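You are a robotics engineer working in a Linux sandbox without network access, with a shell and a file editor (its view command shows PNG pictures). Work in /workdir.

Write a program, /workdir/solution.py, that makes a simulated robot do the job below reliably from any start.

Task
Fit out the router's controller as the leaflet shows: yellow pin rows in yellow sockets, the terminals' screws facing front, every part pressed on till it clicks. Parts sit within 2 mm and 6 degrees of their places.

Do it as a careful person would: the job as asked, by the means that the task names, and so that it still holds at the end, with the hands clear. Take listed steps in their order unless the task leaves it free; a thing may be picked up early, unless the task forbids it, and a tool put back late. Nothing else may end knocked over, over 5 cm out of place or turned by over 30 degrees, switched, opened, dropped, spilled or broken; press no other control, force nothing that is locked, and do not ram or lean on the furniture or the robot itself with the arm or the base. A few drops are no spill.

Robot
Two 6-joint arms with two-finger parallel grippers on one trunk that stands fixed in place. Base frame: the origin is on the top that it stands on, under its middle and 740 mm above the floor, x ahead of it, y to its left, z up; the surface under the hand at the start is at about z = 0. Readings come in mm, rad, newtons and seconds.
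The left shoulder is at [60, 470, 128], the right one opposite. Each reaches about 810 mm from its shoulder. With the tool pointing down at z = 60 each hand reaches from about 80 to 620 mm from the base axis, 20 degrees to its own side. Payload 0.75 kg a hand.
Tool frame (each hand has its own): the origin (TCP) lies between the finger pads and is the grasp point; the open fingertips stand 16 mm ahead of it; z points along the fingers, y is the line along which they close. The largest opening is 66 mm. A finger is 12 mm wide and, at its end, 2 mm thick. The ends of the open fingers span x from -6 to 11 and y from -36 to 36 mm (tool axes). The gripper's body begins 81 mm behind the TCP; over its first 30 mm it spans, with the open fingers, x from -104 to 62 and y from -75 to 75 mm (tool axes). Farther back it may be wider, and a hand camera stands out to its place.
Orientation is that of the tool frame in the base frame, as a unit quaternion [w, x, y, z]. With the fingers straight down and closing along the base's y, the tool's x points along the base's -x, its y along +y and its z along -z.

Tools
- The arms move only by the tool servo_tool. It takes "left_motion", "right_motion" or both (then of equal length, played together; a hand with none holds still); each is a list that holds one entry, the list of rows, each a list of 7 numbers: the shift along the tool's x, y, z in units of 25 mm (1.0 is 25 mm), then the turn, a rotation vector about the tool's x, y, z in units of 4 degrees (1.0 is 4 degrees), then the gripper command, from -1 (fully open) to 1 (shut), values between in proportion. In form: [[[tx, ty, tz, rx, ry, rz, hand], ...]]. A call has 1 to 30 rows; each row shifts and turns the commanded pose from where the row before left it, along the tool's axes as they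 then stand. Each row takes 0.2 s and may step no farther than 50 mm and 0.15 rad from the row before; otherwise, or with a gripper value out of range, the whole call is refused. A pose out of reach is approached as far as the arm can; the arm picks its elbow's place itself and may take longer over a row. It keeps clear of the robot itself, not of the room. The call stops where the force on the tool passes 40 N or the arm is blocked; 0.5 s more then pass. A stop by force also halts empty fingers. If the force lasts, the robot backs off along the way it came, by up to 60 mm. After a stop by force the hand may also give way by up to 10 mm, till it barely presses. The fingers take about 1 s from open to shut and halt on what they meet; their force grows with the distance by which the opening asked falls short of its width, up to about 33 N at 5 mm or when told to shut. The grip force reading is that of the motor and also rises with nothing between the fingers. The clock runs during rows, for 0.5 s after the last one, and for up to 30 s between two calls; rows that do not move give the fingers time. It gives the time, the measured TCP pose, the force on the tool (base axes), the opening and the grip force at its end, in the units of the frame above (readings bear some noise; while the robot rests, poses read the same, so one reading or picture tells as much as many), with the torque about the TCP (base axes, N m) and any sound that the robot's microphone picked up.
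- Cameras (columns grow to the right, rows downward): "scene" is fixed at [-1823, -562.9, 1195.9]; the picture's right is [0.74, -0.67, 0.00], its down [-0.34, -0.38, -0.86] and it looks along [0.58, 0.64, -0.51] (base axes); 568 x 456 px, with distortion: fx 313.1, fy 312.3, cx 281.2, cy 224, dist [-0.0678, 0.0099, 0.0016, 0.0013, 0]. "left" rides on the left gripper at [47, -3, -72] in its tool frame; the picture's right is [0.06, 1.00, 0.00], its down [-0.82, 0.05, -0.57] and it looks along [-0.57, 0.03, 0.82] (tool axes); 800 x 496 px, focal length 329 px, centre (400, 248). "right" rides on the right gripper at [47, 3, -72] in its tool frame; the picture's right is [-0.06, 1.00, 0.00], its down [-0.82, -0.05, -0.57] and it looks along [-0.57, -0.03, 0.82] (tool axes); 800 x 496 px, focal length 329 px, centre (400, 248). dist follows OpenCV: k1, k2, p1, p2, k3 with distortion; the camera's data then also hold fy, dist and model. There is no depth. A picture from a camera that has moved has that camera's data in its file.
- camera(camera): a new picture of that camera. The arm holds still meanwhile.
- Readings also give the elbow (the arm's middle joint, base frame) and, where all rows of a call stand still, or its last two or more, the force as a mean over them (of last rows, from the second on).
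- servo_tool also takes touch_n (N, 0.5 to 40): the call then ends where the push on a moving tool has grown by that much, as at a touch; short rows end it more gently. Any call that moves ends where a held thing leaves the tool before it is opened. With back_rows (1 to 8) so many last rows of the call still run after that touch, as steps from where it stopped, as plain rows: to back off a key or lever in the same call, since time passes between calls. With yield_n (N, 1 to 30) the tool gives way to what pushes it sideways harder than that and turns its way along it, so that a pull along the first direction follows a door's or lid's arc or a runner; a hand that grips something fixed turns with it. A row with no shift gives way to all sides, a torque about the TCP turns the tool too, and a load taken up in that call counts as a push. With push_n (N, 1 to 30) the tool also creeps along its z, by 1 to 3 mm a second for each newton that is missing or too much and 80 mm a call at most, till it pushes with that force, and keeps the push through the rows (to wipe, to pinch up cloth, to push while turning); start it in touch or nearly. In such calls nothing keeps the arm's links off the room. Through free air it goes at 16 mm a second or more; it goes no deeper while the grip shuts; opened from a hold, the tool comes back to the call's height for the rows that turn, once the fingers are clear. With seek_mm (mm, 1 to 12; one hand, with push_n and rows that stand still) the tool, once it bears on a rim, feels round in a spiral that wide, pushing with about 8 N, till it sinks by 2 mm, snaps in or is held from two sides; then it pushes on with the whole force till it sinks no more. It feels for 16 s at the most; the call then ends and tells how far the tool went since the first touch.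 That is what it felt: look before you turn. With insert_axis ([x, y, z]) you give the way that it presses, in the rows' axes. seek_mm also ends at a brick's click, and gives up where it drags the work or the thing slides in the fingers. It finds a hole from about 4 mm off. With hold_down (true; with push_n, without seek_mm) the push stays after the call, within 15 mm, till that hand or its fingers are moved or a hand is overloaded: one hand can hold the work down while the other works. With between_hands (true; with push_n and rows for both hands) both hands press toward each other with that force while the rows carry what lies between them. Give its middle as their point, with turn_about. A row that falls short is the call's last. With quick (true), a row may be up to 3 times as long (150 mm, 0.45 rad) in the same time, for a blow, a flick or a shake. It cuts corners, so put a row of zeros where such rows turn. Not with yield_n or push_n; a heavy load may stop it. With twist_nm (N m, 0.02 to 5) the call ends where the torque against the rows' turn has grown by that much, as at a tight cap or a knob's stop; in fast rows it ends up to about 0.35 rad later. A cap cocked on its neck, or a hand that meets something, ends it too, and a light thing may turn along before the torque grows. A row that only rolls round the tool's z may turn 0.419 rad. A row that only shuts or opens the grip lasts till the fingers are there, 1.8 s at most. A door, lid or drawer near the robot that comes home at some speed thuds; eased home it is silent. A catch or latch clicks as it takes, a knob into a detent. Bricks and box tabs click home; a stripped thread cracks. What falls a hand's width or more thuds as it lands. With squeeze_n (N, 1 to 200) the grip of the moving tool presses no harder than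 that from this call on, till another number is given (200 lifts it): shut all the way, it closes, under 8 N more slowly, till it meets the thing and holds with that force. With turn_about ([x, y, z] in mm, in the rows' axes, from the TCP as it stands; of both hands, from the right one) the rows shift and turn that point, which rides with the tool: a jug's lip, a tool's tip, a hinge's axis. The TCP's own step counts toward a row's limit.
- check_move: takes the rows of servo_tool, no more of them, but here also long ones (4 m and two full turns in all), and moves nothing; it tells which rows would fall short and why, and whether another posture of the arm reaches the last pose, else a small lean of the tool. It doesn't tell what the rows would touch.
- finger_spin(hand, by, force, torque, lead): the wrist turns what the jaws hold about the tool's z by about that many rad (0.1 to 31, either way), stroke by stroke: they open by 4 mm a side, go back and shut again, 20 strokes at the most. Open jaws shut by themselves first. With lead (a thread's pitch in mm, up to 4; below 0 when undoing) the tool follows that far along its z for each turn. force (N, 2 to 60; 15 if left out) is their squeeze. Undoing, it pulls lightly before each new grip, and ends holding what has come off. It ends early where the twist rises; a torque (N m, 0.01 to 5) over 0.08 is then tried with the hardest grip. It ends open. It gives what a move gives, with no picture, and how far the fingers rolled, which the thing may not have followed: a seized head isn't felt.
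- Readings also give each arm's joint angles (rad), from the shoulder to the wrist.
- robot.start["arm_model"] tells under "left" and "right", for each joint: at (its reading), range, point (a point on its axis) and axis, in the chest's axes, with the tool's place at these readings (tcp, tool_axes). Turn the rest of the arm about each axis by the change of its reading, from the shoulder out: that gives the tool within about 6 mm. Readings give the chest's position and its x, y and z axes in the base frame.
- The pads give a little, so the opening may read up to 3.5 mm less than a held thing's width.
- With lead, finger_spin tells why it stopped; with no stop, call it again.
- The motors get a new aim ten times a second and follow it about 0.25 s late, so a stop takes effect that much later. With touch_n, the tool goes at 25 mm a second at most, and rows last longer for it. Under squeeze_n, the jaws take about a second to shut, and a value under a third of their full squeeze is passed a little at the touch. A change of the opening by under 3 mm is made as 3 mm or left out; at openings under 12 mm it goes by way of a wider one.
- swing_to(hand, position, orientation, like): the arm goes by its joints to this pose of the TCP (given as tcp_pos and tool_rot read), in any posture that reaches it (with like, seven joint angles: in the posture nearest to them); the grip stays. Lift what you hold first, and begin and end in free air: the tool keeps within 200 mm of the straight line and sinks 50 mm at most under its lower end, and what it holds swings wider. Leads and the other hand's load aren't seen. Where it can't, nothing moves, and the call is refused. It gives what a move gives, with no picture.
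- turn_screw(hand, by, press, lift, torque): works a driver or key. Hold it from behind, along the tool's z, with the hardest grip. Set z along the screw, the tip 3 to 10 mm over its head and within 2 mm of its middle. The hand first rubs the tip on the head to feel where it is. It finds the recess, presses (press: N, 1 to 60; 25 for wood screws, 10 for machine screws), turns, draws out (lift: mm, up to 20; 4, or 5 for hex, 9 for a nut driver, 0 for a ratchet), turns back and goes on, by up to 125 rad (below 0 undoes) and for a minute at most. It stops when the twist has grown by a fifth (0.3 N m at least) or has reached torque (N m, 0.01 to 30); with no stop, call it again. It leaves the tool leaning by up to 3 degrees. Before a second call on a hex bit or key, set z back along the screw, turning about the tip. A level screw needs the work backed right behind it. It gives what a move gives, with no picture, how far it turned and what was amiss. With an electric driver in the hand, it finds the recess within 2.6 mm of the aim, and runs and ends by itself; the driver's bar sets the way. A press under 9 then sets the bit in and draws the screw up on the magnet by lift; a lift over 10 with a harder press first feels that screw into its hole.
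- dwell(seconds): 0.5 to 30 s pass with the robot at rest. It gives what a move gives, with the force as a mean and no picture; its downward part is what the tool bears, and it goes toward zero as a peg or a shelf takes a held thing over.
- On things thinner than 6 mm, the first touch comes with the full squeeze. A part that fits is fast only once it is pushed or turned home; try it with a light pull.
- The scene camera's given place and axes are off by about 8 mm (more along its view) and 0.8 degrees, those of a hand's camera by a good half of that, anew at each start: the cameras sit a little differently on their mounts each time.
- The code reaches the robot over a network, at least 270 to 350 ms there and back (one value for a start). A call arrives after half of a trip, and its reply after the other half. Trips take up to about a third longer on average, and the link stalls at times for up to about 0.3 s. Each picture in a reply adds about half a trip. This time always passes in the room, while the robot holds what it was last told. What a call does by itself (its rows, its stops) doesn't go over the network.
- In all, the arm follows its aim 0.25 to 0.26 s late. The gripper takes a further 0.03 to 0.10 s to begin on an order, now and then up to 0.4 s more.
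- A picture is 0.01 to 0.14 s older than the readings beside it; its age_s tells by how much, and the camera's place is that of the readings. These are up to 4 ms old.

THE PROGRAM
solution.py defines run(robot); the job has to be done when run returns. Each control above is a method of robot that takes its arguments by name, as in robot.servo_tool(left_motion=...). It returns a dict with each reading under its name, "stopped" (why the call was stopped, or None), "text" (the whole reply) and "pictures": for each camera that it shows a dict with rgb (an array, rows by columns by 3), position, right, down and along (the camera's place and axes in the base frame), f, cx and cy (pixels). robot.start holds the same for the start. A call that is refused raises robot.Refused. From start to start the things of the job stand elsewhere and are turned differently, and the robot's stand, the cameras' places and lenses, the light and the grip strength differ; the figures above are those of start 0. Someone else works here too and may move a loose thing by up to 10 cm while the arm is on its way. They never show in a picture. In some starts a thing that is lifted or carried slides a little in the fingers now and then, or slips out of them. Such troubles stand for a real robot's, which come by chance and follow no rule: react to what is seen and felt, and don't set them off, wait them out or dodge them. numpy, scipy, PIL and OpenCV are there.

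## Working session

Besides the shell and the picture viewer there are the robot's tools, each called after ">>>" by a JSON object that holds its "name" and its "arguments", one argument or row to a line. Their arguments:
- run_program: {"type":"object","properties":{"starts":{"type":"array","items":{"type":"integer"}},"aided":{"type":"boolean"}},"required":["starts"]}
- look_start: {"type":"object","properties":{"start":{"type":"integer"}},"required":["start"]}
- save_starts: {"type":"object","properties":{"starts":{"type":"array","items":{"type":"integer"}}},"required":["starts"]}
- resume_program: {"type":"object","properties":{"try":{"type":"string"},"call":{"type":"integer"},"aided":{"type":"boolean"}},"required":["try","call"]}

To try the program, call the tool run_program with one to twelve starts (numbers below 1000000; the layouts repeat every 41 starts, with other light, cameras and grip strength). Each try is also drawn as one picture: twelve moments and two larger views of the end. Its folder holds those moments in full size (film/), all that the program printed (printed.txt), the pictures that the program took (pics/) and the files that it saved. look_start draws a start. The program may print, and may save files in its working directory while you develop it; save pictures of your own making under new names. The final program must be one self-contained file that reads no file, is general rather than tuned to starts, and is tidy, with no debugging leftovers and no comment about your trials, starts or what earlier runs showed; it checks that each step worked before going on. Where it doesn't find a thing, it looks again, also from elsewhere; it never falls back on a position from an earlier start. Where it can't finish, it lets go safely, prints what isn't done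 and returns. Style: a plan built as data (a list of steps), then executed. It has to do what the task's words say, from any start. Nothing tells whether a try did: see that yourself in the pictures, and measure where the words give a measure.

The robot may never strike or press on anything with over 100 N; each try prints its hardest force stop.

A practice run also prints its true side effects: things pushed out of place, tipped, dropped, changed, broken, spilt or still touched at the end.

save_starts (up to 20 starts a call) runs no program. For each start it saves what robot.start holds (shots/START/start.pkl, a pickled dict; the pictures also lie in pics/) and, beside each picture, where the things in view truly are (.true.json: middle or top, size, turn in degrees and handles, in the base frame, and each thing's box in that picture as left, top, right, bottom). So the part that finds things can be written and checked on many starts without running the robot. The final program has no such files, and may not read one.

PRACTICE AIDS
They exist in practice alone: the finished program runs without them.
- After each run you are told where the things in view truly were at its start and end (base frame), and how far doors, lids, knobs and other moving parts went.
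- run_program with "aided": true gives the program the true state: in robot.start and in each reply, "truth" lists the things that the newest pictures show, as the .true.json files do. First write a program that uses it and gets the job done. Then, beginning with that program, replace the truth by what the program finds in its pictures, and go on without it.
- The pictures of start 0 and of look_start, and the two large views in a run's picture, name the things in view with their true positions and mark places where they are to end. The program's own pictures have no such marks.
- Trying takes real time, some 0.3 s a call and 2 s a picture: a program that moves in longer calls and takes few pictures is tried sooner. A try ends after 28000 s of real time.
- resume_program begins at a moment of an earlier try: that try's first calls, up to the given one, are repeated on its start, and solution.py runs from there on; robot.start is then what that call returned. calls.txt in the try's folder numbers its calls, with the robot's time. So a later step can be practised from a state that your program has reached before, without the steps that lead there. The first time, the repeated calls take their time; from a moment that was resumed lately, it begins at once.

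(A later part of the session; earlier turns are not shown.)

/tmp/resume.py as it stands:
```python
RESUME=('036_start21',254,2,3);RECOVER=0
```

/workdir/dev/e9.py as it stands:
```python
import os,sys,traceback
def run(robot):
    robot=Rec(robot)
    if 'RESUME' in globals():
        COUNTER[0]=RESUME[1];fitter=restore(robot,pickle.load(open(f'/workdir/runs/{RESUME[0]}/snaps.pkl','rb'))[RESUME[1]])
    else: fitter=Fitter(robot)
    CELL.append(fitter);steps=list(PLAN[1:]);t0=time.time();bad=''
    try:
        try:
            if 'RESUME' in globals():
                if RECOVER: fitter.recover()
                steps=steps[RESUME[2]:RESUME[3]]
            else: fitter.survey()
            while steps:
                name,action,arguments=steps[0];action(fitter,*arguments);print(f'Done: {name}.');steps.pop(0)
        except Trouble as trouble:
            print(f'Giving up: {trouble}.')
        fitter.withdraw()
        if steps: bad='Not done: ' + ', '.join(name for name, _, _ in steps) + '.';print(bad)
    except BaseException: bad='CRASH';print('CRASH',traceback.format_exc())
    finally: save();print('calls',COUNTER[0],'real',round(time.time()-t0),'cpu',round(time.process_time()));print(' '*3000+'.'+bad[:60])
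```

```bash
cd /workdir/dev; cat src/l_job.py
```

```text
# ---------------------------------------------------------------- handling the parts

PROBES = np.array([(0, 0), (0, 0), (0, .9), (0, -.9), (.9, 0), (-.9, 0)])
FORCES = (9, 13, 16, 19, 23, 28, 33, 38)
SLOPE = np.radians(4.5)


class Fitter(Cell):
    """Picks parts up, passes them from hand to hand and presses them into their seats."""

    def steer(self, arm, part, approach, backs, span):
        """Bring a hand to a pose on a part, looking at the part before each stretch of the way."""
        giver = arm.partner
        for back in backs:
            shot, tilt = self.look(arm, masking=False), .1 if part.T[2, 2] > UPRIGHT else span / 3
            covariance, fingers = spread(span / 4, [tilt, tilt, span / 3]), NOTHING
            if giver.part:
                hand = part.T @ inv(giver.hold)
                covariance = along(hand, spread(span / 4, [1, span / 4, 1]))
                fingers = apply(hand, finger_outline(giver.opening + 2))
            seen = self.scene.follow(part, shot, covariance, span, fingers)
            DEBUG('close_in', shot, kind=part.kind, seen=seen, before=part.T)
            if seen.trust < .22 or gap(seen.T, part.T)[1] > 15:
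                raise Trouble(f'the {part.kind.name} is not as expected')
            part.T, span = seen.T, 5
            arm.slide(part.T @ approach @ shift(z=-back))

    def take(self, arm, part, option):
        """Close the fingers on a part, once they are in their place; a move that overshoots shows less friction."""
        goal, width = part.T @ option.approach, option.grasp.width
        miss = unstep(inv(goal) @ arm.tool)
        for _ in range(4):
            if (np.abs(miss[:3]) < [1.3, 1.5, 1.]).all():
                break
            arm.slide(goal, free=False)
            before, miss = miss, unstep(inv(goal) @ arm.tool)
            if before[:3] @ miss[:3] < 0:
                arm.band[1:3] *= .75
        if arm.partner.part and miss[2] < -3:
            raise Trouble(f'the fingers have stopped short of the {part.kind.name}')
        arm.grip(0)
        DEBUG('gripped', None, opening=arm.opening, width=width, miss=miss[:3])
        if not max(width - 4.5, .6) < arm.opening < width + 2.5:
            raise Trouble(f'the grip on the {part.kind.name} is not right')
        arm.part, arm.hold = part, inv(option.grasp.T @ step(miss * ALONG_PADS))

    def release(self, arm, opening, back=HOVER):
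        arm.part = None
        arm.grip(opening)
        arm.slide(arm.tool @ shift(z=-back))

    def pick(self, part, option):
        arm = self.arms[option.side]
        DEBUG('PICK', None, kind=part.kind, side=arm.side, cost=option.cost, at=part.centre.round(), tilt=np.degrees(np.arccos(min(part.T[2, 2],1))), width=option.grasp.width, opening=option.opening, lean=np.degrees(np.arccos(min(1,-(part.T @ option.approach)[2, 2]))))
        arm.width = option.opening
        self.travel(arm, part.T @ option.approach @ shift(z=-HOVER))
        self.steer(arm, part, option.approach, (15, 0), 10)
        self.take(arm, part, option)
        if not part.socket:
            part.found_at = part.T
        arm.slide(shift(z=HOVER) @ arm.tool)
        self.inspect(arm, fresh=True)

    def hand_over(self, giver, option, opening):
        taker, part = giver.partner, giver.part
        DEBUG('PASS', None, kind=part.kind, side=taker.side, cost=option.cost, width=option.grasp.width, opening=opening)
        self.travel(giver, self.planner.meeting(giver, taker, option.grasp))
        self.inspect(giver)
        taker.width = opening
        self.travel(taker, part.T @ option.approach @ shift(z=-STAND_OFF), False)
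        self.steer(taker, part, option.approach, (32, 15, 0), 15)
        self.take(taker, part, option)
        self.release(giver, giver.opening + 10, STAND_OFF)
        self.park(giver)
        self.inspect(taker, fresh=True)

    def put_down(self, arm):
        part = arm.part
        place, option = self.planner.depot(arm, arm.grasp)
        DEBUG('PUT', None, kind=part.kind, side=arm.side, place=f6(place))
        self.travel(arm, shift(z=HOVER) @ place @ inv(arm.hold))
        arm.slide(shift(z=-1) @ place @ inv(arm.hold), free=False)
        part.T, part.trust, part.socket = place, .7, None
        self.release(arm, option.opening)

    def touch(self, part, option, depth):
        """Bring the fingertips to a part, aiming so much lower; gives the arm."""
        arm = self.arms[option.side]
        arm.width = option.grasp.width
        self.travel(arm, part.T @ option.approach @ shift(z=-HOVER))
        self.steer(arm, part, option.approach, (15, 6), 6)
        arm.slide(shift(z=-depth) @ part.T @ option.approach, free=False)
        return arm

    def let_off(self, arm):
        arm.slide(arm.tool @ shift(z=-HOVER))
        arm.grip(arm.width + 20)

    def shove(self, part):
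        """Push a part that can't be gripped where it lies into the open."""
        option, way = self.planner.shoving(part)
        DEBUG('SHOVE', None, kind=part.kind, side=option.side, cost=option.cost, way=way)
        part.tried.append((option.side, option.grasp.T))
        arm = self.touch(part, option, 0)
        arm.slide(shift(*way) @ part.T @ option.approach, free=False)
        arm.slide(shift(*-4 * unit(way)) @ arm.tool, free=False)
        part.T = shift(*way - 8 * unit(way)) @ part.T
        self.let_off(arm)

    def push(self, arm, point, depth, forces=FORCES):
        """Press till it clicks, gives by the depth or slips sideways, harder only if it stays put; tells of a click."""
        start, clicks, forces, moved = arm.tool[:3, 3], arm.clicks, list(forces), np.zeros(3)
        try:
            while forces and arm.clicks == clicks and -moved[2] < depth and norm(moved[:2]) < 2.5:
                force, height = forces[0], moved[2]
                arm.press(force, point, (-moved[0], -moved[1], -1))
                DEBUG('pressed', None, force=force, clicks=arm.clicks - clicks, z=arm.tool[2, 3])
                moved = arm.tool[:3, 3] - start
                if moved[2] > height - .8:
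                    forces.pop(0)
            if arm.clicks > clicks:
                arm.press(min(force, 13), point)
            arm.press(0, point)
        except Trouble:
            pass
        return arm.clicks > clicks

    def insert(self, arm, option):
        """Set the held part on its socket and press it, till it clicks or at least stands well in."""
        part, seat, clicks = arm.part, option.seat, arm.clicks
        board, place, drift, watcher = self.scene.fixture('board'), seat.T @ option.twin, np.zeros(2), None

        def goal(height, aside):
            if not self.planner.option(arm.side, self.scene.goal(option), arm.grasp, self.planner.room(), 3):
                raise Trouble(f'the {part.kind.name} has slid in the fingers')
            return board @ shift(*aside, seat.entry + height) @ place @ inv(arm.hold)

        def inside(miss):
            return miss[:, 2].max() < seat.entry - 2.5 and norm(miss[:, :2].mean(0)) < 1.8

        self.travel(arm, goal(22, drift))
        for attempt, probe in enumerate(PROBES):
            if attempt == (0 if part.kind.name in ('cover', 'fuse') else 1):
                watcher = self.post(arm)
            if not attempt:
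                board = self.gauge(arm, option, board, watcher)[0]
            arm.slide(goal(7, probe + drift))
            board = self.gauge(arm, option, board, watcher)[0]
            for allowed in (.7, .8, .9, 1.1, 1.4, 1.8):
                arm.slide(goal(2.5, probe + drift))
                arm.slide(goal(-2.5, probe + drift), free=False)
                if arm.clicks > clicks:
                    return
                miss = self.gauge(arm, option, board, watcher)[1]
                if norm(miss[:, :2] - probe).max() < allowed or inside(miss):
                    break
                drift -= .5 * np.clip(miss[:, :2].mean(0) - probe, -1.5, 1.5)
            else:
                break
            for forces in (FORCES[:5], FORCES[4:]) if attempt < 4 else (FORCES,):
                if self.push(arm, part.centre, seat.entry + 2, forces):
                    return
                if not inside(self.gauge(arm, option, board, watcher)[1]):
                    break
            else:
                return
        raise Trouble(f'the {part.kind.name} does not go in')

    def tamp(self, part, height, slope=np.zeros(2)):
        """Press on a part in its socket with the fingertips: on its middle, or on its high side till that is level.

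        Gives the arm, and whether it clicked.
        """
        spot = .85 * np.abs(part.kind.foot[:, :2]).max(0) * unit(slope)
        part.T = self.scene.goal(part.socket) @ shift(z=height) @ pose(rot(np.array([slope[1], -slope[0], 0])))
        part.tamps += 1
        option = self.planner.tamping(part, spot)
        DEBUG('TAMP', None, kind=part.kind, side=option.side, cost=option.cost, spot=spot)
        clicks = self.arms[option.side].clicks
        arm = self.touch(part, option, 2)
        if arm.clicks == clicks:
            self.push(arm, apply(arm.tool, FINGERTIP), slope @ spot or 8)
        self.let_off(arm)
        return arm, arm.clicks > clicks

    def level(self, part, arm=None):
        """See that a part that is home stands level; a fault that two views agree on is pressed out."""
        lines, faults = [], []
        for _ in range(7):
            stands, arm = self.check(arm or self.observe(part, lines), part), None
            DEBUG('STANDS', None, kind=part.kind, stands=np.r_[stands[0], np.degrees(stands[1:])] if stands is not None else None)
            if stands is None:
                continue
            faults.append(stands)
            height, *slope = np.mean(faults, 0)
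            if height < 3.5 and norm(np.array(slope)) < SLOPE:
                return
            if len(faults) == 2:
                self.tamp(part, height, np.array(slope) * (norm(np.array(slope)) > SLOPE and not part.kind.stands))
                lines, faults = [], []
        print(f'The {part.kind.name} could not be seen to stand level.')

    def finish(self, part, arm, clicked):
        """Make sure that a part that has been let go in its socket is home."""
        if not clicked:
            arm, clicked = self.tamp(part, 2)
        DEBUG('SEATED', None, clicked=clicked)
        if not clicked:
            stands = self.check(self.observe(part, []), part)
            if stands is None or stands[0] > 1.2 or part.tamps < 2:
                raise Trouble(f'the {part.kind.name} has not clicked')
        part.seat, part.T = part.socket.seat, self.scene.goal(part.socket)
        self.level(part, arm if clicked and part.kind.name != 'cover' else None)

    def seat(self, arm, option):
        part, clicks = arm.part, arm.clicks
        DEBUG('SEAT', None, kind=part.kind, side=arm.side, cost=option.cost, y=option.seat.T[1, 3], opening=option.opening, tool=f6(option.twin @ inv(arm.hold)))
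        part.socket, part.tamps = option, 0
        try:
            self.insert(arm, option)
        except Trouble:
            if arm.clicks == clicks:
                raise
        self.release(arm, option.opening)
        self.finish(part, arm, arm.clicks > clicks)

    def fetch(self, seats):
        """Pick up a part for these seats, or else what is in the way; one that stands in its socket is pressed first."""
        part, boxed_in = self.planner.blocker(seats) or self.find(seats[0].kind), []
        while part:
            before = part.T
            stands = self.check(self.observe(part, []), part) if part.socket else None
            if stands is None:
                part.T, part.socket = before, None
                self.examine(part)
            elif part.tamps < 2:
                return self.finish(part, None, False)
            else:
                part.T = part.T @ shift(z=stands[0])
            option = self.planner.from_table(part, part.T, self.scene.open_seats(part.kind))[1]
            part.failures += 1
            if option:
                part.tried.append((option.side, option.grasp.T))
                part.passes = 0
                return self.pick(part, option)
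            boxed_in.append(part)
            near = [other for other in self.scene.loose() if other not in boxed_in and norm(other.centre - part.centre) < 60]
            part = min(near, key=lambda other: norm(other.centre - boxed_in[-1].centre), default=None)
        return self.shove(boxed_in[0])

    def advance(self, seats):
        """Take the next step toward filling one of these seats."""
        arm = next((arm for arm in self.arms.values() if arm.part), None)
        if arm is None:
            return self.fetch(seats)
        part, planner = arm.part, self.planner
        part.passes += 1
        if part.kind is not seats[0].kind or part.passes > 4 or planner.blocker(seats, part):
            return self.put_down(arm)
        direct = planner.seating(arm.side, arm.grasp, seats, planner.room(), 1.5)
        if not part.kind.stands and part.passes < 4 and (direct is None or direct.cost > 4 + part.passes):
            cost, _, option, opening = planner.best_pair([Option(0, arm.side, arm.grasp, 0)],
                                                         planner.seatings(arm.partner.side, part, seats))
            if option and (direct is None or cost + 3 < direct.cost):
                part.tried.append((option.side, option.grasp.T))
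                return self.hand_over(arm, option, opening)
        if direct is None:
            return self.put_down(arm)
        part.passes += 1
        return self.seat(arm, direct)

    def recover(self):
        """After a mishap: find out what the hands hold, and back them off from whatever they are near."""
        for arm in sorted(self.arms.values(), key=lambda arm: bool(arm.part)):
            part = arm.part
            try:
                if part:
                    arm.grip(0)
                    if arm.opening < 1:
                        print(f'The {part.kind.name} has slipped out of the fingers.')
                        arm.part, part.T = None, shift(z=self.scene.ground(part.centre) + 8 - part.centre[2]) @ part.T
                if not arm.part and arm.width == 0:
                    arm.grip(arm.opening + 10)
                if Solids(arm.bodies(arm.q)).clearance(self.planner.room(arm=arm)) < 12:
                    arm.slide(shift(z=25) @ arm.tool if arm.part else arm.tool @ shift(z=-HOVER))
                if arm.part:
                    self.inspect(arm)
            except Trouble as trouble:
                print(f'While backing off, {trouble}.')

    def attempt(self, action, subject):
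        try:
            action(subject)
        except (Trouble, np.linalg.LinAlgError) as trouble:
            print(f'Backing off: {trouble}.')
            self.recover()

    def fit(self, name):
        """Fill all seats of one kind of part."""
        scene, kind = self.scene, KINDS[name]
        for _ in range(25 * len(scene.open_seats(kind))):
            if scene.open_seats(kind):
                self.attempt(self.advance, scene.open_seats(kind))
        if scene.open_seats(kind):
            raise Trouble(f'the {name} could not be fitted')
        scene.parts = [part for part in scene.parts if part not in scene.loose(kind)]

    def review(self):
        """Look at every fitted part once more, as fitting its neighbours may have tilted it."""
        for part in [part for part in self.scene.parts if part.seat]:
            self.attempt(self.level, part)

    def withdraw(self):
        """Lay down whatever is still held and take both hands away."""
        for arm in list(self.arms.values()) * 2:
            try:
                if arm.part:
                    self.put_down(arm)
                self.park(arm)
            except Trouble:
                self.recover()
```

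```bash
cd /workdir/dev; cat src/k_cell.py
```

```text
# ---------------------------------------------------------------- looking and moving

SURVEY = [(430, 280, 280, 0, 0), (300, 250, 280, 0, 0), (170, 250, 280, 0, -8),
          (220, 300, 260, -150, 0), (260, 170, 250, -80, 0)]  # the left hand's x, y, z, turn and tilt
SEARCH = [np.array([x, y, 0.]) for x in (70, 260, 460) for y in (-380, -190, 0, 190, 380)]
RINGS = np.array([rz(a) @ [radius, 0, 0] for radius, pitch in ((0, 360), (5, 60), (10, 30)) for a in range(0, 360, pitch)])
UPRIGHT = np.cos(np.radians(7))
EDGE_ON = 6.  # a hand's own camera tells little about a part that is thinner than this
ALONG_PADS = np.array([1, 0, 1, 0, 1, 0])  # the ways in which a part can shift and turn between the fingers
ASSEMBLY = Shape(board_pieces() + [(*p[:2], p[2] + 16, p[3], p[4] + 41.2, *p[5:]) for p in cover_pieces()], 2.5)


def along(T, covariance):
    """A covariance given in a frame's own axes, in the outer ones."""
    B = np.kron(np.eye(2), T[:3, :3])
    return B @ covariance @ B.T


class Cell:
    """The robot at its table: gets its hands to places and finds things."""

    def __init__(self, robot):
        self.scene = Scene()
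        self.arms = {side: Arm(robot, side, self.scene.calibration) for side in SHOULDER}
        self.planner = Planner(self.scene, self.arms)
        self.searched = []
        for side, arm in self.arms.items():
            arm.partner = self.arms[OTHER[side]]

    def look(self, arm, masking=True):
        shot = arm.shoot()
        shot.develop(self.scene.greys[arm.side])
        self.scene.place(shot, arm.partner.bodies(arm.partner.q) if masking else NOTHING)
        return shot

    def park(self, arm):
        if gap(arm.tool, home(arm.side))[0] > 25:
            self.travel(arm, home(arm.side), False)

    def travel(self, arm, goal, make_way=True):
        """Take an arm through free air to a tool pose or to joint readings."""
        q = goal if goal.ndim == 1 else self.scene.calibration.joints(arm.side, goal)
        if q is None:
            raise Trouble(f'the {arm.side} arm does not reach')
        if make_way:
            self.park(arm.partner)
        if not arm.sure:
            arm.settle()
        for via in self.planner.route(arm, q):
            arm.sweep(via)

    def overlook(self, arm, rise):
        """One hand's pictures of the table; they also show its camera's colour cast and its place on the hand."""
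        scene, side, shots = self.scene, arm.side, []
        sign = np.sign(SHOULDER[side][1])
        for x, y, z, yaw, tilt in SURVEY:
            self.travel(arm, inverse(side, pose(rz(sign * yaw) @ ry(-tilt) @ DOWN, (x - rise, sign * y, z + rise))))
            shots.append(arm.shoot())
            DEBUG('survey', shots[-1])
        self.park(arm)
        scene.greys[side] = table_grey([shot.rgb for shot in shots])
        for shot in shots:
            shot.develop(scene.greys[side])
        scene.mounts[side] = fit_fingers(np.max([shot.image for shot in shots], 0), arm.mount, arm.opening)[0]
        return shots

    def survey(self):
        """Look the table over with both hands, again from higher up if need be; calibrate the arms and find the parts."""
        scene, shots = self.scene, []
        for rise in (0, 25, 50):
            try:
                for arm in sorted(self.arms.values(), key=lambda arm: -abs(arm.tool[1, 3])):
                    self.travel(arm, shift(z=15) @ home(arm.side), False)
                shots += [shot for arm in self.arms.values() for shot in self.overlook(arm, rise)]
            except Trouble as trouble:
                print(f'Looking again: {trouble}.')
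                continue
            scene.calibrate(shots)
            if scene.fixture('board') is not None:
                break
        else:
            raise Trouble('the board is not in sight')
        scene.find_leaflet(shots)
        for shot in shots:
            scene.notice(shot)
        DEBUG('surveyed', None, scene=scene)

    def find(self, kind):
        """The likeliest loose part of a kind; if none is known, the table is searched, from where one was last missed."""
        missed = [part.centre * [1, 1, 0] for part in self.scene.mistaken if part.kind is kind][-1:]
        for _ in range(2 * len(SEARCH)):
            if self.scene.loose(kind):
                return min(self.scene.loose(kind), key=lambda part: part.failures - part.trust)

            def lines(point):
                return [line for other, place, line in self.searched if other is kind and norm(place - point) < 40]

            point = min(missed + SEARCH, key=lambda point: (len(lines(point)), norm(point - (missed or [[260, 0, 0]])[0])))
            self.searched.append((kind, point, UP))
            try:
                arm, q, line = self.planner.view(point, (250, 320), lines(point))
            except Trouble:
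                continue
            self.searched[-1] = kind, point, line
            arm.width = WIDEST
            self.travel(arm, q)
            shot = self.look(arm)
            self.scene.notice(shot, .25)
            DEBUG('search', shot, scene=self.scene)
        raise Trouble(f'no {kind.name} is to be found')

    def observe(self, part, lines):
        """Bring a hand to where it has a good view of a part, from a direction that is not among these yet."""
        nearest = 235 if part.kind.name == 'cover' else 150
        arm, q, line = self.planner.view(part.centre, (nearest, nearest + 50, nearest + 120), lines, part)
        lines.append(line)
        arm.width = WIDEST
        self.travel(arm, q)
        return arm

    def examine(self, part):
        """Look closely at a part, from other sides if need be, till its pose is certain."""
        scene, kind, lines, keyed = self.scene, part.kind, [], 'terminal' in part.kind.name
        part.trust = part.facing = 0.
        for _ in range(4):
            shot = self.look(self.observe(part, lines))
            seen = scene.locate(kind, shot, part.centre, part.T, 4)
            DEBUG('examine', shot, kind=kind, seen=seen, before=part.T)
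            if seen.trust > max(part.trust - .1, .4):
                if keyed and gap(seen.T @ pose(rz(180)), part.T)[1] < 20:
                    seen.T = seen.T @ pose(rz(180))
                part.facing *= gap(seen.T, part.T)[1] < 20
                part.update(seen)
                if keyed:
                    part.face(shot)
                    DEBUG('facing', None, facing=part.facing)
            if part.trust > .62 and (part.facing > 1 or not keyed):
                break
            if part.trust == 0 and seen.trust < .1 * len(lines):
                break
        if part.trust == 0:
            scene.parts.remove(part)
            scene.mistaken.append(part)
        for neighbour in scene.loose():
            if neighbour is not part and norm(neighbour.centre - part.centre) < 75 and neighbour.distance > 200:
                seen = scene.locate(neighbour.kind, shot, neighbour.centre, neighbour.T)
                if seen.trust > .45:
                    neighbour.update(seen)
        scene.notice(shot, .42)
        if part not in scene.parts:
            raise Trouble(f'the {kind.name} is not where it was')
        if part.T[2, 2] > UPRIGHT:
            part.T = nudge(part.T, np.r_[0, 0, 0, lean(part.T)], part.centre)

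    def refind(self, arm, shot, covariance, others, swings=True):
        """A sighting of a held part that may have slid, or swung about the line between the fingertips."""
        seen = self.scene.follow(arm.part, shot, covariance, 5, others)
        if seen.trust < .4 and swings:
            turns = [rot(np.radians(a) * arm.tool[:3, 1]) for a in range(-90, 91, 6)]
            swung = self.scene.follow(arm.part, shot, covariance, 14, others, turns)
            seen = swung if swung.trust > max(seen.trust + .15, .3) else seen
        return seen

    def inspect(self, arm, shot=None, others=NOTHING, fresh=False):
        """Measure how a freshly taken part sits in the fingers; later, change that only if it has clearly slid or swung."""
        part, shot = arm.part, shot or self.look(arm, masking=False)
        part.T, points = shot.tool @ arm.hold, part.kind.hull.reshape(-1, 3)
        turn = np.array([1, 1.5, 1]) * (.4 if part.T[2, 2] > UPRIGHT else 1)
        firm = along(shot.tool, spread([.6, .4, .6], turn) if fresh else spread(.03, .1))
        seen = Sighting(part.kind, shot, part.T, firm, None, others, 4)
        loose = along(shot.tool, spread([1, .4, 1], [1, 5, 1])) + spread([0, 0, 2], 0)
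        slid = self.refind(arm, shot, loose, others, arm.opening > EDGE_ON)
        moved = norm(shot.pixels(apply(slid.T, points)) - shot.pixels(apply(seen.T, points))).max()
        if moved > 2 and slid.edges > seen.edges + .05 and slid.score > seen.score + .12 * abs(seen.score):
            seen, fresh = slid, True
        DEBUG('inspect', shot, kind=part.kind, seen=seen, before=part.T, px=moved)
        if seen.trust < .15 and (fresh or max(seen.match, seen.edges) < .5) and arm.opening > EDGE_ON:
            raise Trouble(f'the {part.kind.name} is not in the hand as expected')
        if fresh:
            part.T, arm.hold = seen.T, inv(shot.tool) @ seen.T

    def sight_board(self, shot, part, board):
        """Fit the board to a picture that shows a part at it: its pose, and the bodies on it that may hide the part."""
        scene = self.scene
        rest = [other for other in scene.parts if other is not part]
        covers = [other for other in rest if other.seat and other.kind.name == 'cover']
        hulls = np.concatenate([other.hull for other in scene.parts if other not in covers])
        shape, fits = ASSEMBLY if covers else BOARD, []
        for aside in RINGS @ shot.camera[:3, :3].T:
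            fits.append(shot.fit(shape, board, spread(3, 1), (10, 7, 5, 3, 2, 2), hulls, shift(*aside) @ board))
            if fits[-1][2] > .55:
                break
        DEBUG('board', shot, T=max(fits, key=lambda found: found[2])[0], before=board, edges=max(found[2] for found in fits), covered=bool(covers))
        board, _, edges = max(fits, key=lambda found: found[2])
        if edges < .35:
            raise Trouble('the board is not clearly seen')
        fixed = board @ inv(scene.fixture('board'))
        alike = [apply(fixed, other.hull) for other in rest if set(other.kind.colours) & set(part.kind.colours)]
        shot.plain[scene.board_mask(shot, part.kind, board) | shot.covered(np.concatenate([NOTHING] + alike), 3)] = .08
        return board, np.concatenate([apply(board, BOARD_HULL)] + [apply(fixed, other.hull) for other in rest if other.seat])

    def post(self, arm):
        """Bring the other hand to where it sees the held part and the board from the side; None if it can't get there."""
        try:
            watcher, q, _ = self.planner.view(arm.part.centre - 8 * UP, (190, 230, 270, 320), [], arm.part, arm)
            watcher.width = WIDEST
            self.travel(watcher, q, False)
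        except Trouble:
            return None
        return watcher

    def witness(self, watcher, arm, board):
        """Put a hold right by what the other hand sees, mainly along the holding hand's own line of sight."""
        part, shot = arm.part, self.look(watcher, masking=False)
        hand = apply(arm.tool, np.concatenate([finger_outline(arm.opening + 1), HAND_BODY]))
        self.scene.place(shot, hand)
        there, others = self.sight_board(shot, part, self.scene.fixture('board'))
        across = there @ inv(board)
        self.scene.place(shot, apply(across, hand))
        part.T = across @ part.T
        covariance = spread([.4 if arm.opening > EDGE_ON else 1.5, .3, 2], [1, 4, 1])
        seen = self.refind(arm, shot, along(arm.tool @ pose(ry(-28)), covariance), others, arm.opening < EDGE_ON)
        DEBUG('witness', shot, kind=part.kind, seen=seen, before=part.T)
        if seen.trust > (.25 if arm.opening < EDGE_ON else .4):
            change = unstep(inv(across @ arm.tool) @ seen.T @ inv(arm.hold))
            arm.hold = step(change * (ALONG_PADS if arm.opening < EDGE_ON else 1)) @ arm.hold
        part.T = arm.tool @ arm.hold

    def gauge(self, arm, option, board, watcher):
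        """The board's pose as an arm has to take it, and how far the held part's lower corners are from their places."""
        part = arm.part
        part.T = arm.tool @ arm.hold
        if part.kind.name != 'cover' or not watcher:
            shot = self.look(arm)
            board, others = self.sight_board(shot, part, board)
            if arm.opening > EDGE_ON or not watcher:
                self.inspect(arm, shot, others)
        if watcher:
            self.witness(watcher, arm, board)
        miss = apply(inv(board @ option.seat.T) @ part.T, part.kind.foot) - apply(option.twin, part.kind.foot)
        DEBUG('gauge', None, miss=miss.mean(0), worst=norm(miss[:, :2]).max(), tilt=np.ptp(miss[:, 2]))
        return board, miss

    def check(self, arm, part):
        """How far a part in its socket is above its place, and its slope along its x and y; None if it isn't seen there."""
        scene, shot, middle = self.scene, self.look(arm), part.kind.shape.middle
        part.T = scene.goal(part.socket)
        try:
            board, others = self.sight_board(shot, part, scene.fixture('board'))
        except Trouble:
            return None
        ideal = part.T = board @ part.socket.seat.T @ part.socket.twin
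        seen = scene.follow(part, shot, spread([.25, .25, 3], [4, 4, 1]), 4, others)
        DEBUG('check', shot, kind=part.kind, seen=seen, before=part.T)
        part.T, stands = scene.goal(part.socket), inv(ideal) @ seen.T
        moved = apply(stands, middle) - middle
        return np.r_[moved[2], stands[2, :2]] if seen.trust > .3 and norm(moved[:2]) < 2.5 else None
```

```bash
cd /workdir/dev; cat src/i_arm.py src/f_search.py
```

```text
# ---------------------------------------------------------------- the arms

SAG = np.array([0, 3.3, 2.2, 0, 0, 0]) * 1e-3
STIFFNESS = np.array([145., 225., 280., 53., 70., 36.])
BAND, BAND_PER_LOAD = np.array([1.4, 7.5, 4.5, .9, 1.5, 0]) * 1e-3, np.array([0, 1.4, 0, 0, 0, 0]) * 1e-3
WIGGLE = np.outer([-1, 1, -1, 1, 0], np.radians([0, 0, 0, 0, 0, 1.4]))
SIGNS = {'left': np.array([-1, 1, 1, -1, 1, -1]), 'right': np.ones(6)}
WIDEST = 66.


class Trouble(Exception):
    """A step did not work out."""


def eased(rows):
    """Shares of a way that takes so many rows at full speed, starting and ending gently."""
    count = int(np.ceil(rows)) + 2
    speed = np.minimum(np.minimum(np.arange(1, count + 1) / 2, np.arange(count, 0, -1) ** 1.5 / 6), 1)
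    return np.cumsum(speed) / speed.sum()


class Arm:
    """One arm: its joint readings q, the aim that its motors were given, and the part that it holds.

    Friction keeps a joint still while its aim is within a band, so moves lead by that much and then let up.
    Very small steps are not passed on to the motors, so the last rows of a move also wiggle the wrist a little.
    """

    def __init__(self, robot, side, calibration):
        self.robot, self.side, self.calibration = robot, side, calibration
        self.q = self.opening = self.part = self.hold = self.partner = None
        self.bias, self.band, self.clicks = np.zeros(6), BAND.copy(), 0
        self.read(robot.start)
        self.aim, self.sure, self.width = self.q, False, WIDEST
        self.mount = inv(forward(side, self.q)) @ camera_pose(robot.start['pictures'][side])

    @property
    def tool(self):
        return self.calibration.tool(self.side, self.q)

    @property
    def grasp(self):
        return Grasp(inv(self.hold), self.opening + 1)

    def bodies(self, q, opening=None):
        """Forearm, hand and load at these readings."""
        _, points, _ = chain(self.side, self.calibration.true_joints(self.side, q))
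        hand = [hand_corners(round(opening or max(self.width, self.opening)))]
        if self.part:
            hand.append(apply(self.hold, self.part.kind.hull))
        forearm = beam(points[2], points[3], 42)
        return np.concatenate([[forearm], apply(self.calibration.tool(self.side, q), np.concatenate(hand))])

    def neutral(self, q):
        """The aim at which the motors just bear the arm's weight at these readings."""
        return q - SAG * weight_torques(self.side, q) + self.bias

    def friction(self, loads):
        return self.band + BAND_PER_LOAD * np.abs(loads)

    def read(self, reply):
        """The joint readings are rounded more coarsely than the tool's place, which therefore refines them."""
        q = np.delete(reply[self.side + '_joint angles'], 2) * SIGNS[self.side]
        tool, points, axes = chain(self.side, q)
        J = np.cross(axes, tool[:3, 3] - points)
        self.q = q + J @ np.linalg.solve(J.T @ J + 1e4 * EYE, reply[self.side + '_tcp_pos'] - tool[:3, 3])
        self.opening = reply[self.side + '_opening']
        self.listen(reply)
        if self.part:
            self.part.T = self.tool @ self.hold

    def listen(self, reply):
        self.clicks += any(word in str(reply.get('heard')) for word in ('snap', 'click'))

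    def shoot(self):
        reply = self.robot.camera(camera=self.side)
        picture = reply['pictures'][self.side]
        self.listen(reply)
        self.q = inverse(self.side, camera_pose(picture) @ inv(self.mount))
        return Shot(self.side, self.q, self.opening, picture['rgb'][::-1, ::-1])

    def settle(self):
        """In free air, make the motors' aim known again."""
        self.bias = np.zeros(6)
        aim = self.neutral(self.q)
        T = forward(self.side, aim)
        try:
            self.read(self.robot.swing_to(hand=self.side, position=T[:3, 3].tolist(),
                                          orientation=np.roll(Rotation.from_matrix(T[:3, :3]).as_quat(), 1).tolist(),
                                          like=np.insert(aim * SIGNS[self.side], 2, 0).tolist()))
        except self.robot.Refused:
            return
        self.aim, self.sure = aim, True

    def send(self, aims):
        rows, T = [], forward(self.side, self.aim)
        for aim in aims:
            goal = forward(self.side, aim)
            mm, deg = gap(T, goal)
            for left in range(int(max(mm / 49, deg / 8.4)) + 1, 0, -1):
                x = unstep(inv(T) @ goal) / left
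                rows.append(np.r_[x[:3] / 25, np.degrees(x[3:]) / 4, 1 - 2 * self.width / WIDEST].tolist())
                T = T @ step(x)
        for first in range(0, len(rows), 30):
            try:
                reply = self.robot.servo_tool(**{self.side + '_motion': [rows[first:first + 30]]})
                self.read(reply)
            except self.robot.Refused:
                reply = {'stopped': 'refused'}
            if reply['stopped'] or any('out of reach' in key for key in reply):
                for arm in (self, self.partner):  # a stop resets the aims of both arms
                    arm.aim, arm.sure = arm.neutral(arm.q), False
                raise Trouble(f'the {self.side} arm was held up')
        self.aim = aims[-1]

    def follow(self, way, free=True):
        """Go through joint readings, one for each row; in free air, learn from where the joints come to rest."""
        aims, before, sense = [], self.q, np.zeros(6)
        for q in way:
            moved = np.abs(q - before) > 5e-4
            sense, before = np.where(moved, np.sign(q - before), sense), np.where(moved, q, before)
            aims.append(self.neutral(q) + sense * self.friction(weight_torques(self.side, q)))
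        aims = np.array(aims + aims[-1:] * 2 + [self.neutral(way[-1]) if free else aims[-1]] * 2)
        if free or not self.part or self.part.kind.shape.radius < 30:
            aims[-len(WIGGLE):] += WIGGLE
        self.send(aims)
        DEBUG('follow', None, miss=way[-1] - self.q, sense=sense, free=free, bias=self.bias.copy(), band=self.band.copy(), arm=self.side, q=self.q)
        if free and (not self.sure or np.abs(way[-1] - self.q)[:5].max() > .02):
            self.settle()
        elif free:
            miss = np.clip(way[-1] - self.q, -6e-3, 6e-3)
            self.bias += .35 * miss
            self.band[1:3] = np.clip(self.band + .15 * miss * sense, 0, 2 * BAND)[1:3]

    def sweep(self, goal):
        """Go to these readings with all joints turning evenly."""
        poses = [forward(self.side, q) for q in np.linspace(self.q, goal, 9)]
        mm, deg = 8 * np.max([gap(a, b) for a, b in zip(poses, poses[1:])], 0)
        self.follow([self.q + t * (goal - self.q) for t in eased(max(mm / 44, deg / 7.8))])

    def slide(self, T, free=True):
        """Bring the tool to a pose in a straight line; slowly if it is to touch something."""
        here = self.tool
        mm, deg = gap(here, T)
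        way = [self.calibration.joints(self.side, blend(here, T, t)) for t in eased(max(mm / (12 if free else 3), deg / 6))]
        if any(q is None for q in way):
            raise Trouble(f'the {self.side} arm does not reach')
        self.follow(way, free)

    def press(self, force, point, way=(0, 0, 0)):
        """Push straight down on a point with about this force (N) and let up at once, as a long push drives a part too deep.

        The hand goes a little way meanwhile.
        """
        _, points, axes = chain(self.side, self.q)
        torques = np.cross(axes, point - points) @ -UP / 1000
        q = self.calibration.joints(self.side, shift(*way) @ self.tool)
        if q is None:
            raise Trouble(f'the {self.side} arm does not reach')

        def aim(push):
            lead = np.sign(push) * self.friction(weight_torques(self.side, q) - push * torques) * (np.arange(6) == 1)
            return self.neutral(q) + torques * push / STIFFNESS + lead

        self.send([self.aim + t * (aim(force) - self.aim) for t in (.5, .85, 1, 1)] + [aim(min(force, 2))] * 2)

    def grip(self, width):
        self.width = float(np.clip(width, 0, WIDEST))
        self.send([self.aim])


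def sweep(shape, shot, centre, turns, span, cells, keep):
    """Try the shape's colours in each of the given turns around a point: the best few distinct poses."""
    eye = shot.camera[:3, 3]
    far, z = norm(centre - eye), unit(centre - eye)
    x = unit(np.cross(shot.camera[:3, 1], z))
    axes = np.array([x, np.cross(z, x), z])
    pitch = shape.radius / cells
    extra = int(span / pitch) + 1

    def rays(n):
        g = np.arange(-n, n + 1) * pitch / far
        return np.dstack([*np.meshgrid(g, g), np.ones((2 * n + 1, 2 * n + 1))]) @ axes

    at = shot.pixels(eye + far * cv2.resize(rays(cells + extra), None, fx=2, fy=2))
    index, materials = colour_index(sample(shot.image, at)), np.unique(shape.material[:-1])
    seen = in_frame(at, 0) * (1 - sample(shot.hidden, at, cv2.INTER_NEAREST)) * sample(shot.plain, at)
    maps = np.array([cv2.resize(MERIT[m][index] * seen, None, fx=.5, fy=.5, interpolation=cv2.INTER_AREA)
                     for m in materials])
    windows = np.lib.stride_tricks.sliding_window_view(maps, (2 * cells + 1,) * 2, axis=(1, 2))
    windows = windows.transpose(1, 2, 0, 3, 4).reshape((2 * extra + 1) ** 2, -1)
    lines = rays(cells).reshape(-1, 3)
    labels = np.array([shape.material[shape.cast(shape.middle - far * z @ R, lines @ R)[1]] for R in turns])
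    scores = (labels[:, None] == materials[:, None]).reshape(len(turns), -1).astype(np.float32) @ windows.T
    found = []
    for i in np.argsort(-scores.max(1)):
        if len(found) < keep and all(np.trace(turns[i].T @ T[:3, :3]) < 2.9 for T in found):
            down, across = np.array(divmod(scores[i].argmax(), 2 * extra + 1)) - extra
            found.append(pose(turns[i], centre + (across * axes[0] + down * axes[1]) * pitch - turns[i] @ shape.middle))
    return found


def painted(shape, T, shot, pixels):
    """The material that the shape shows at these pixels, -1 beside it."""
    view = inv(T) @ shot.camera
    return shape.material[shape.cast(view[:3, 3], sight_lines(pixels) @ view[:3, :3].T)[1]]


def patch(shape, T, shot):
    """Pixels around the shape, the colour of each (-1 where it is out of sight) and the area that each stands for."""
    at = np.clip(shot.pixels(apply(T, shape.points)), -400, 1200)
    low, high = at.min(0).astype(int), at.max(0).astype(int) + 2
    stride = 1 + int((high - low).max() / 110)
    pixels = np.mgrid[low[0]:high[0]:stride, low[1]:high[1]:stride].reshape(2, -1).T
    u, v = np.clip(pixels, 0, [WIDTH - 1, HEIGHT - 1]).T
    return pixels, np.where(in_frame(pixels, 0) & (shot.hidden[v, u] == 0), shot.index[v, u], -1), stride ** 2


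def agreement(shape, T, shot):
    """How well the picture's colours bear the pose out, the area in view (pixels), and its share of the whole."""
    pixels, colours, area = patch(shape, T, shot)
    material = painted(shape, T, shot, pixels)
    on = (material >= 0) & (colours >= 0)
    merits, (u, v) = MERIT[material[on], colours[on]], pixels[on].T
    weights = area * shot.plain[v, u] * np.where(shot.glare[v, u] & (merits < .5), .1, 1)
    return merits @ weights, weights.sum(), on.sum() / max((material >= 0).sum(), 1)


def resting_turns(sides, yaw_step):
    """Orientations with a face (sides 1), an edge (2) or a corner (3) downward."""
    turns = []
    for down in np.array(list(np.ndindex(3, 3, 3))) - 1.:
        if np.abs(down).sum() in sides:
            across = unit(np.cross(down, [.3, .5, .81]))
            lying = np.array([across, np.cross(across, unit(down)), -unit(down)])
            turns += [rz(a) @ lying for a in range(0, 360, yaw_step)]
    return np.array(turns)


FLAT, LEANING = resting_turns((1,), 10), resting_turns((2, 3), 15)
STANDING = np.array([rz(a) for a in range(0, 360, 5)])
NEARBY = np.array([rot(np.radians(7) * (np.array(d) - 2)) for d in np.ndindex(5, 5, 5)])


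def lean(T):
    """The smallest turn that would lay one of the thing's faces level."""
    axis = T[:3, np.abs(T[2, :3]).argmax()]
    swing = np.cross(axis * np.sign(axis[2]), UP)
    return unit(swing) * np.arcsin(min(norm(swing), 1))


class Sighting:
    """A part's pose fitted to one picture, and how well the picture bears it out."""

    def __init__(self, kind, shot, T, covariance, start=None, others=NOTHING, reach=14):
        shape = kind.shape
        self.distance = norm(apply(T, shape.middle) - shot.camera[:3, 3])
        first = int(np.clip(shape.radius * FOCAL / self.distance / 11, 4, reach))
        self.T, _, self.edges = shot.fit(shape, T, covariance, (*range(first, 2, -2), 3, 2, 2, 2), others, start)
        merit, area, self.share = agreement(shape, self.T, shot)
        self.score = merit * (1 + .8 * self.edges)
        self.match = np.clip(merit / (area + 20) / kind.vivid, 0, 1)
        self.trust = self.edges * self.match * min(.4 + .75 * self.share, 1)
```

```bash
cd /workdir/dev; cat src/d_models.py; cat src/m_plan.py src/x_run.py; ls /workdir; ls /workdir/tries 2>/dev/null | tail -20
```

```text
# ---------------------------------------------------------------- the kit (board frame: x away from the robot, y left)

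def board_pieces():
    pieces = [box('board', 0, 0, 123.9, 189.9, 4.4, 10), box('teal', 0, 0, 133.5, 199.4, 0, 4.4),
              box('teal', 0, 0, 59.3, 228, 0, 2.5), box('black', -5, -41, 6.3, 21.1, 10, 18.1),
              box('metal', -5, -74, 11.8, 11.8, 10, 21.5), disc('metal', -5, -74, 4.45, 21.5, 44.9),
              disc('metal', -5, -74, 3, 44.9, 57.6)]
    for y in (46, 0, -46):
        pieces += [box('yellow', 34, y + 6.35, 23, 4.1, 10, 18.1), box('black', 34, y - 6.35, 23, 4.1, 10, 18.1),
                   disc('metal', 34, y, 2.85, 10, 15.9)]
    for side, colour in ((-1, 'yellow'), (1, 'black')):
        pieces += [box(colour, -5 + side * 7.62, 8, 4.1, 40.8, 10, 18.1),
                   box('black', -5, 66 + side * 7.62, 15.3, 4.1, 10, 18.1)]
        for x in (-21, 53):
            pieces += [disc('gold', x, side * 91, 3.9, 10, 41.2), disc('gold', x, side * 91, 2.1, 41.2, 47.1)]
    for y, long, colour in ((68, 24.35, 'green'), (24, 24.35, 'green'), (-20, 24.35, 'green'), (-66, 18.35, 'orange')):
        pieces.append(box(colour, -55.2, y, 1.8, long, 10, 18.6))
        for side in (-1, 1):
            pieces += [box(colour, -50, y + side * (long / 2 - .9), 12.2, 1.8, 10, 18.6),
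                       box(colour, -44.8, y + side * (long / 4 + 1.03), 1.8, long / 2 - 2.06, 10, 18.6)]
    return pieces


def pin_rows(along, spacing, length, top, colours):
    """Two headers with their pins, running along x or y."""
    pieces = []
    for side, colour in zip((1, -1), colours):
        for material, long, wide, z in ((colour, length, 2.55, (6.1, top)), ('pins', length - 1.7, .8, (0, 6.1))):
            pieces.append(box(material, 0, side * spacing, long, wide, *z) if along == 'x'
                          else box(material, side * spacing, 0, wide, long, *z))
    return pieces


def driver_pieces():
    return (pin_rows('x', 6.35, 20.1, 8.6, ('yellow', 'black'))
            + [box('purple', 0, 0, 20.25, 15.3, 8.6, 10.17), box('yellow', 0, 7.1, 20.1, 1.1, 10.17, 10.5),
               box('metal', 0, 0, 14.2, 11.1, 10.17, 13.2), box('shade', 0, 0, 13, 10.9, 13.2, 13.3)]
            + [box('metal', i * 3.23, 0, 1.28, 11.1, 13.2, 21.96) for i in range(-2, 3)]
            + [box('shade', i * 3.21, 0, 1.34, 10.9, 13.2, 21.85) for i in range(-2, 3)])


def module_pieces():
    return (pin_rows('y', 7.62, 38.1, 8.8, ('black', 'yellow'))
            + [box('red', 0, 0, 17.9, 44.2, 8.8, 10.27), box('yellow', -8.1, 0, 1.8, 38.1, 10.27, 10.95),
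               box('metal', 0, -4.4, 13.1, 23.2, 10.27, 15.9), box('metal', 0, 18.1, 7.35, 8, 10.27, 14.4)])


def relay_pieces():
    return pin_rows('x', 7.62, 12.6, 9.3, ('black', 'black')) + [box('blue', 0, 0, 15.5, 19.6, 9.3, 23.95)]


def fuse_pieces():
    return ([box('yellow', 0, 0, 4, 19, 6.6, 16.85), box('yellow', 0, 0, 5.1, 19.1, 16.85, 19)]
            + [box('metal', 0, side * 4.6, .5, 5.3, 0, 6.6) for side in (-1, 1)])


def terminal_pieces(colour, length, screws):
    pieces = [box(colour, 0, 0, 11.85, length, 8.25, 21.85), box(colour, 0, 0, 7.6, length - 2.85, 0, 8.25),
              box(colour, 2.7, 0, 5.4, 2.3, 0, 8.25)]
    for y in screws:
        pieces += [box('black', 0, y, 4.2, 3.2, 21.8, 21.9), box('screw', -5.95, y, .3, 2.7, 13.8, 16.5)]
    return pieces


def cover_pieces():
    pieces = [box('cream', 0, 0, 87.9, 195.9, 0, 3), disc('hole', 0, 0, 16.9, 2.9, 3.05),
              disc('hole', -21, -74, 5.1, 2.9, 3.05)]
    for side in (-1, 1):
        pieces += [box('cream', side * 21.9, 0, 2.8, 46.6, 3, 14.9), box('cream', 0, side * 21.9, 46.6, 2.8, 3, 14.9)]
        pieces += [disc('hole', x, side * 91, 2.25, 2.9, 3.05) for x in (-37, 37)]
    return pieces


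class Kind:
    """One sort of part: its shape, the boxes it may be gripped on (with a cost for each axis) and the boxes it fills.

    It is spotted by a patch of its colours of at least the given area (mm2); vivid is how well its colours
    stand out at best. twins are the turns about its upright axis after which it fits its place as well.
    """

    def __init__(self, name, pieces, colours, area, vivid, pads, hull, twins=(0,), stands=False):
        self.name, self.colours, self.area, self.vivid, self.stands = name, colours, area, vivid, stands
        self.shape = Shape(pieces, max(1.2, np.max([piece[5:] for piece in pieces]) / 33))
        self.pads = [(axis, block(*extents), cost) for extents, costs in pads for axis, cost in costs.items()]
        self.hull = np.array([block(*extents) for extents in hull])
        self.twins = [pose(rz(a)) for a in twins]
        self.foot = self.hull[self.hull[..., 2] < .1]


def slab(length, width, bottom, top, y=0.):
    return (-length / 2, length / 2), (y - width / 2, y + width / 2), (bottom, top)


def terminal(name, colour, length, screws):
    body = slab(12, length, 8.2, 22)
    return Kind(name, terminal_pieces(colour, length, screws), (colour,), 70, .7, [(body, EITHER)],
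                [body, slab(10.8, length - 2.85, 0, 8.2)])


EITHER, ACROSS_X = {0: 0, 1: 0}, {0: 0}
HEATSINK, DRIVER_PCB = slab(14.2, 11.1, 10.2, 22), slab(20.3, 15.3, 6.1, 10.2)
CAN, MODULE_PCB = slab(13.1, 23.2, 10.3, 16, -4.4), slab(18, 44.3, 6.1, 10.3)
RELAY_BODY, FUSE_BODY, COLLAR = slab(15.6, 19.7, 9.2, 24), slab(5.1, 19.1, 6.6, 19), slab(46.6, 46.6, 3, 15)
FAN_BODY, KNOB_BODY = slab(40, 40, 0, 28), slab(20, 20, 0, 18)
KINDS = {kind.name: kind for kind in [
    Kind('module', module_pieces(), ('red',), 60, .4,
         [(CAN, ACROSS_X), (MODULE_PCB, ACROSS_X), (slab(18, 44.3, 8.8, 10.3), {1: 0})],
         [CAN, MODULE_PCB, slab(7.4, 8, 10.3, 14.4, 18.1), slab(16, 36.4, 0, 6.1)]),
    Kind('knob', [disc('red', 0, 0, 10, 0, 16.2), disc('red', 0, 0, 8.8, 16.2, 17.9)], ('red',), 100, .7,
         [(KNOB_BODY, ACROSS_X)], [KNOB_BODY], range(0, 360, 30), True),
    Kind('relay', relay_pieces(), ('blue',), 90, .6, [(RELAY_BODY, EITHER)],
         [RELAY_BODY, slab(12.6, 17.8, 0, 9.2)], (0, 180)),
    terminal('motor terminal', 'green', 22.7, (-7.58, -2.53, 2.53, 7.58)),
    terminal('power terminal', 'orange', 16.9, (-3.53, 3.53)),
    Kind('fuse', fuse_pieces(), ('yellow',), 90, .6, [(FUSE_BODY, EITHER)], [FUSE_BODY, slab(1, 14.5, 0, 6.6)], (0, 180)),
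    Kind('driver', driver_pieces(), ('purple', 'yellow', 'gold'), 25, .3, [(HEATSINK, {0: 1.2, 1: 0}), (DRIVER_PCB, EITHER)],
         [HEATSINK, DRIVER_PCB, slab(18.6, 13.5, 0, 6.1)]),
    Kind('fan', [box('black', 0, 0, 39.7, 39.7, 0, 27.7), disc('cream', 0, 0, 7.7, 27.6, 27.8)], ('black',), 500, .4,
         [(FAN_BODY, EITHER)], [FAN_BODY], (0, 90, 180, 270), True),
    Kind('cover', cover_pieces(), ('cream',), 3000, .45, [(COLLAR, EITHER)], [COLLAR, slab(88, 196, 0, 3)], stands=True),
]}

BOARD = Shape(board_pieces(), 2.)
MAT = Shape([box('mat', 0, 0, 170, 190, 0, 10), box('black', 0, -63, 7, 22, 10, 17)], 4.)
SHEET = Shape([box('cream', 0, 0, 1, 420, 0, 297)], 8.)
SHEET_LEAN = pose(ry(27))


class Seat:
    """Where a part's origin is on the board when it is pressed home, and how far above that it first touches."""

    def __init__(self, kind, x, y, z, entry):
        self.kind, self.T, self.entry = KINDS[kind], shift(x, y, z), entry


SEATS = [*(Seat('driver', 34, y, 12, 6.5) for y in (46, 0, -46)),
         Seat('module', -5, 8, 12, 6.5), Seat('relay', -5, 66, 12, 6.5), Seat('fuse', -5, -41, 11.5, 7),
         *(Seat('motor terminal', -50, y, 10.7, 8.2) for y in (68, 24, -20)), Seat('power terminal', -50, -66, 10.7, 8.2),
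         Seat('cover', 16, 0, 41.2, 6), Seat('fan', 16, 0, 44.2, 12), Seat('knob', -5, -74, 46, 12)]


# ---------------------------------------------------------------- the plan, in the leaflet's order

PLAN = [
    ('look the table over', Fitter.survey, []),
    ('fit the stepper drivers', Fitter.fit, ['driver']),
    ('fit the processor module', Fitter.fit, ['module']),
    ('fit the relay', Fitter.fit, ['relay']),
    ('fit the fuse', Fitter.fit, ['fuse']),
    ('fit the motor terminals', Fitter.fit, ['motor terminal']),
    ('fit the power terminal', Fitter.fit, ['power terminal']),
    ('check the parts on the board', Fitter.review, []),
    ('fit the cover', Fitter.fit, ['cover']),
    ('fit the fan', Fitter.fit, ['fan']),
    ('fit the speed knob', Fitter.fit, ['knob']),
]


def run(robot):
    fitter, steps = Fitter(robot), list(PLAN)
    try:
        while steps:
            name, action, arguments = steps[0]
            action(fitter, *arguments)
            print(f'Done: {name}.')
            steps.pop(0)
    except Trouble as trouble:
        print(f'Giving up: {trouble}.')
    fitter.withdraw()
    if steps:
        print('Not done: ' + ', '.join(name for name, _, _ in steps) + '.')
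dev
pics
runs
shots
solution.py
start0
```

```bash
cd /workdir/dev; ls ../runs | tail -14; cat ../runs/040_start27/printed.txt | head -60; cat t97.py; cat mk.sh; cat res.sh
```

```text
038_start65
038_start66
039_start62
039_start66
039_start83
039_start85
039_start86
039_start87
040_start26
040_start27
040_start28
040_start29
040_start30
040_start31
Done: look the table over.
Backing off: the fuse is not as expected.
Backing off: the fuse is not as expected.
Backing off: the grip on the fuse is not right.
Backing off: the fuse is not as expected.
Backing off: the grip on the fuse is not right.
Backing off: the left arm was held up.
The fuse has slipped out of the fingers.
Backing off: the left arm was held up.
Backing off: the left arm was held up.
While backing off, the left arm was held up.
Backing off: the left arm was held up.
The fuse has slipped out of the fingers.
Backing off: the left arm was held up.
While backing off, the left arm was held up.
Backing off: the left arm was held up.
Backing off: the left arm was held up.
While backing off, the left arm was held up.
Backing off: the left arm was held up.
While backing off, the left arm was held up.
Backing off: the left arm was held up.
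While backing off, the left arm was held up.
Backing off: the left arm was held up.
While backing off, the left arm was held up.
Backing off: the left arm was held up.
Backing off: the left arm was held up.
Backing off: the left arm was held up.
Backing off: the left arm was held up.
Backing off: the left arm was held up.
Backing off: the left arm was held up.
While backing off, the left arm was held up.
Backing off: the grip on the driver is not right.
Backing off: the hands cannot meet.
Done: fit the stepper drivers.
Done: fit the processor module.
Done: fit the relay.
Done: fit the fuse.
Done: fit the motor terminals.
Done: fit the power terminal.
Done: check the parts on the board.
Done: fit the cover.
Done: fit the fan.
Done: fit the speed knob.
# replay the surveys offline and compare the parts found with the truths
from ov import *
for run in sys.argv[1:]:
    L,d,S=entries(run);sc=Scene();sc.mounts,sc.greys=S['mounts'],S['greys'];sc.calibration.terms=S['terms'];sc.calibration.marks=S['marks'];sc.leaflet=S['leaflet']
    E=[e for e in L if e['kind']=='debug' and e['tag']=='survey'];T={}
    for e in E:
        s=Shot(e['side'],e['q'],e['opening'],cv2.imread(d[e['call']])[::-1,::-1,::-1]);s.develop(S['greys'][e['side']]);sc.place(s);sc.notice(s)
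        for t in [x for x in L if x['kind']=='camera' and x['call']==e['call']][0]['o'].get('truth',[]):
            if any(k in t['name'] for k in KINDS): T[t['name'],tuple(t['centre'])]=1
    hit=lambda p,n,c:p.kind.name in n and norm(p.centre-c)<16
    print(run,len(T),'missed',[n for n,c in T if not any(hit(p,n,np.array(c)) for p in sc.parts)],'false',[(p.kind.name,round(p.trust,2)) for p in sc.parts if not any(hit(p,n,np.array(c)) for n,c in T)],'min %.2f mean %.2f'%(min(p.trust for p in sc.parts),np.mean([p.trust for p in sc.parts])),flush=True)
#!/bin/bash
# mk.sh experiment.py : sources + recorder + experiment
cd /workdir/dev; cat src/[a-w]_*.py rec.py "$@" > ../solution.py; python3 -m py_compile ../solution.py && wc -l ../solution.py; rm -rf ../__pycache__
#!/bin/bash
# res.sh RUN call firststep laststep [recover]
cd /workdir/dev; echo "RESUME=('$1',$2,$3,$4);RECOVER=${5:-0}" > /tmp/resume.py; ./mk.sh /tmp/resume.py e9.py
```

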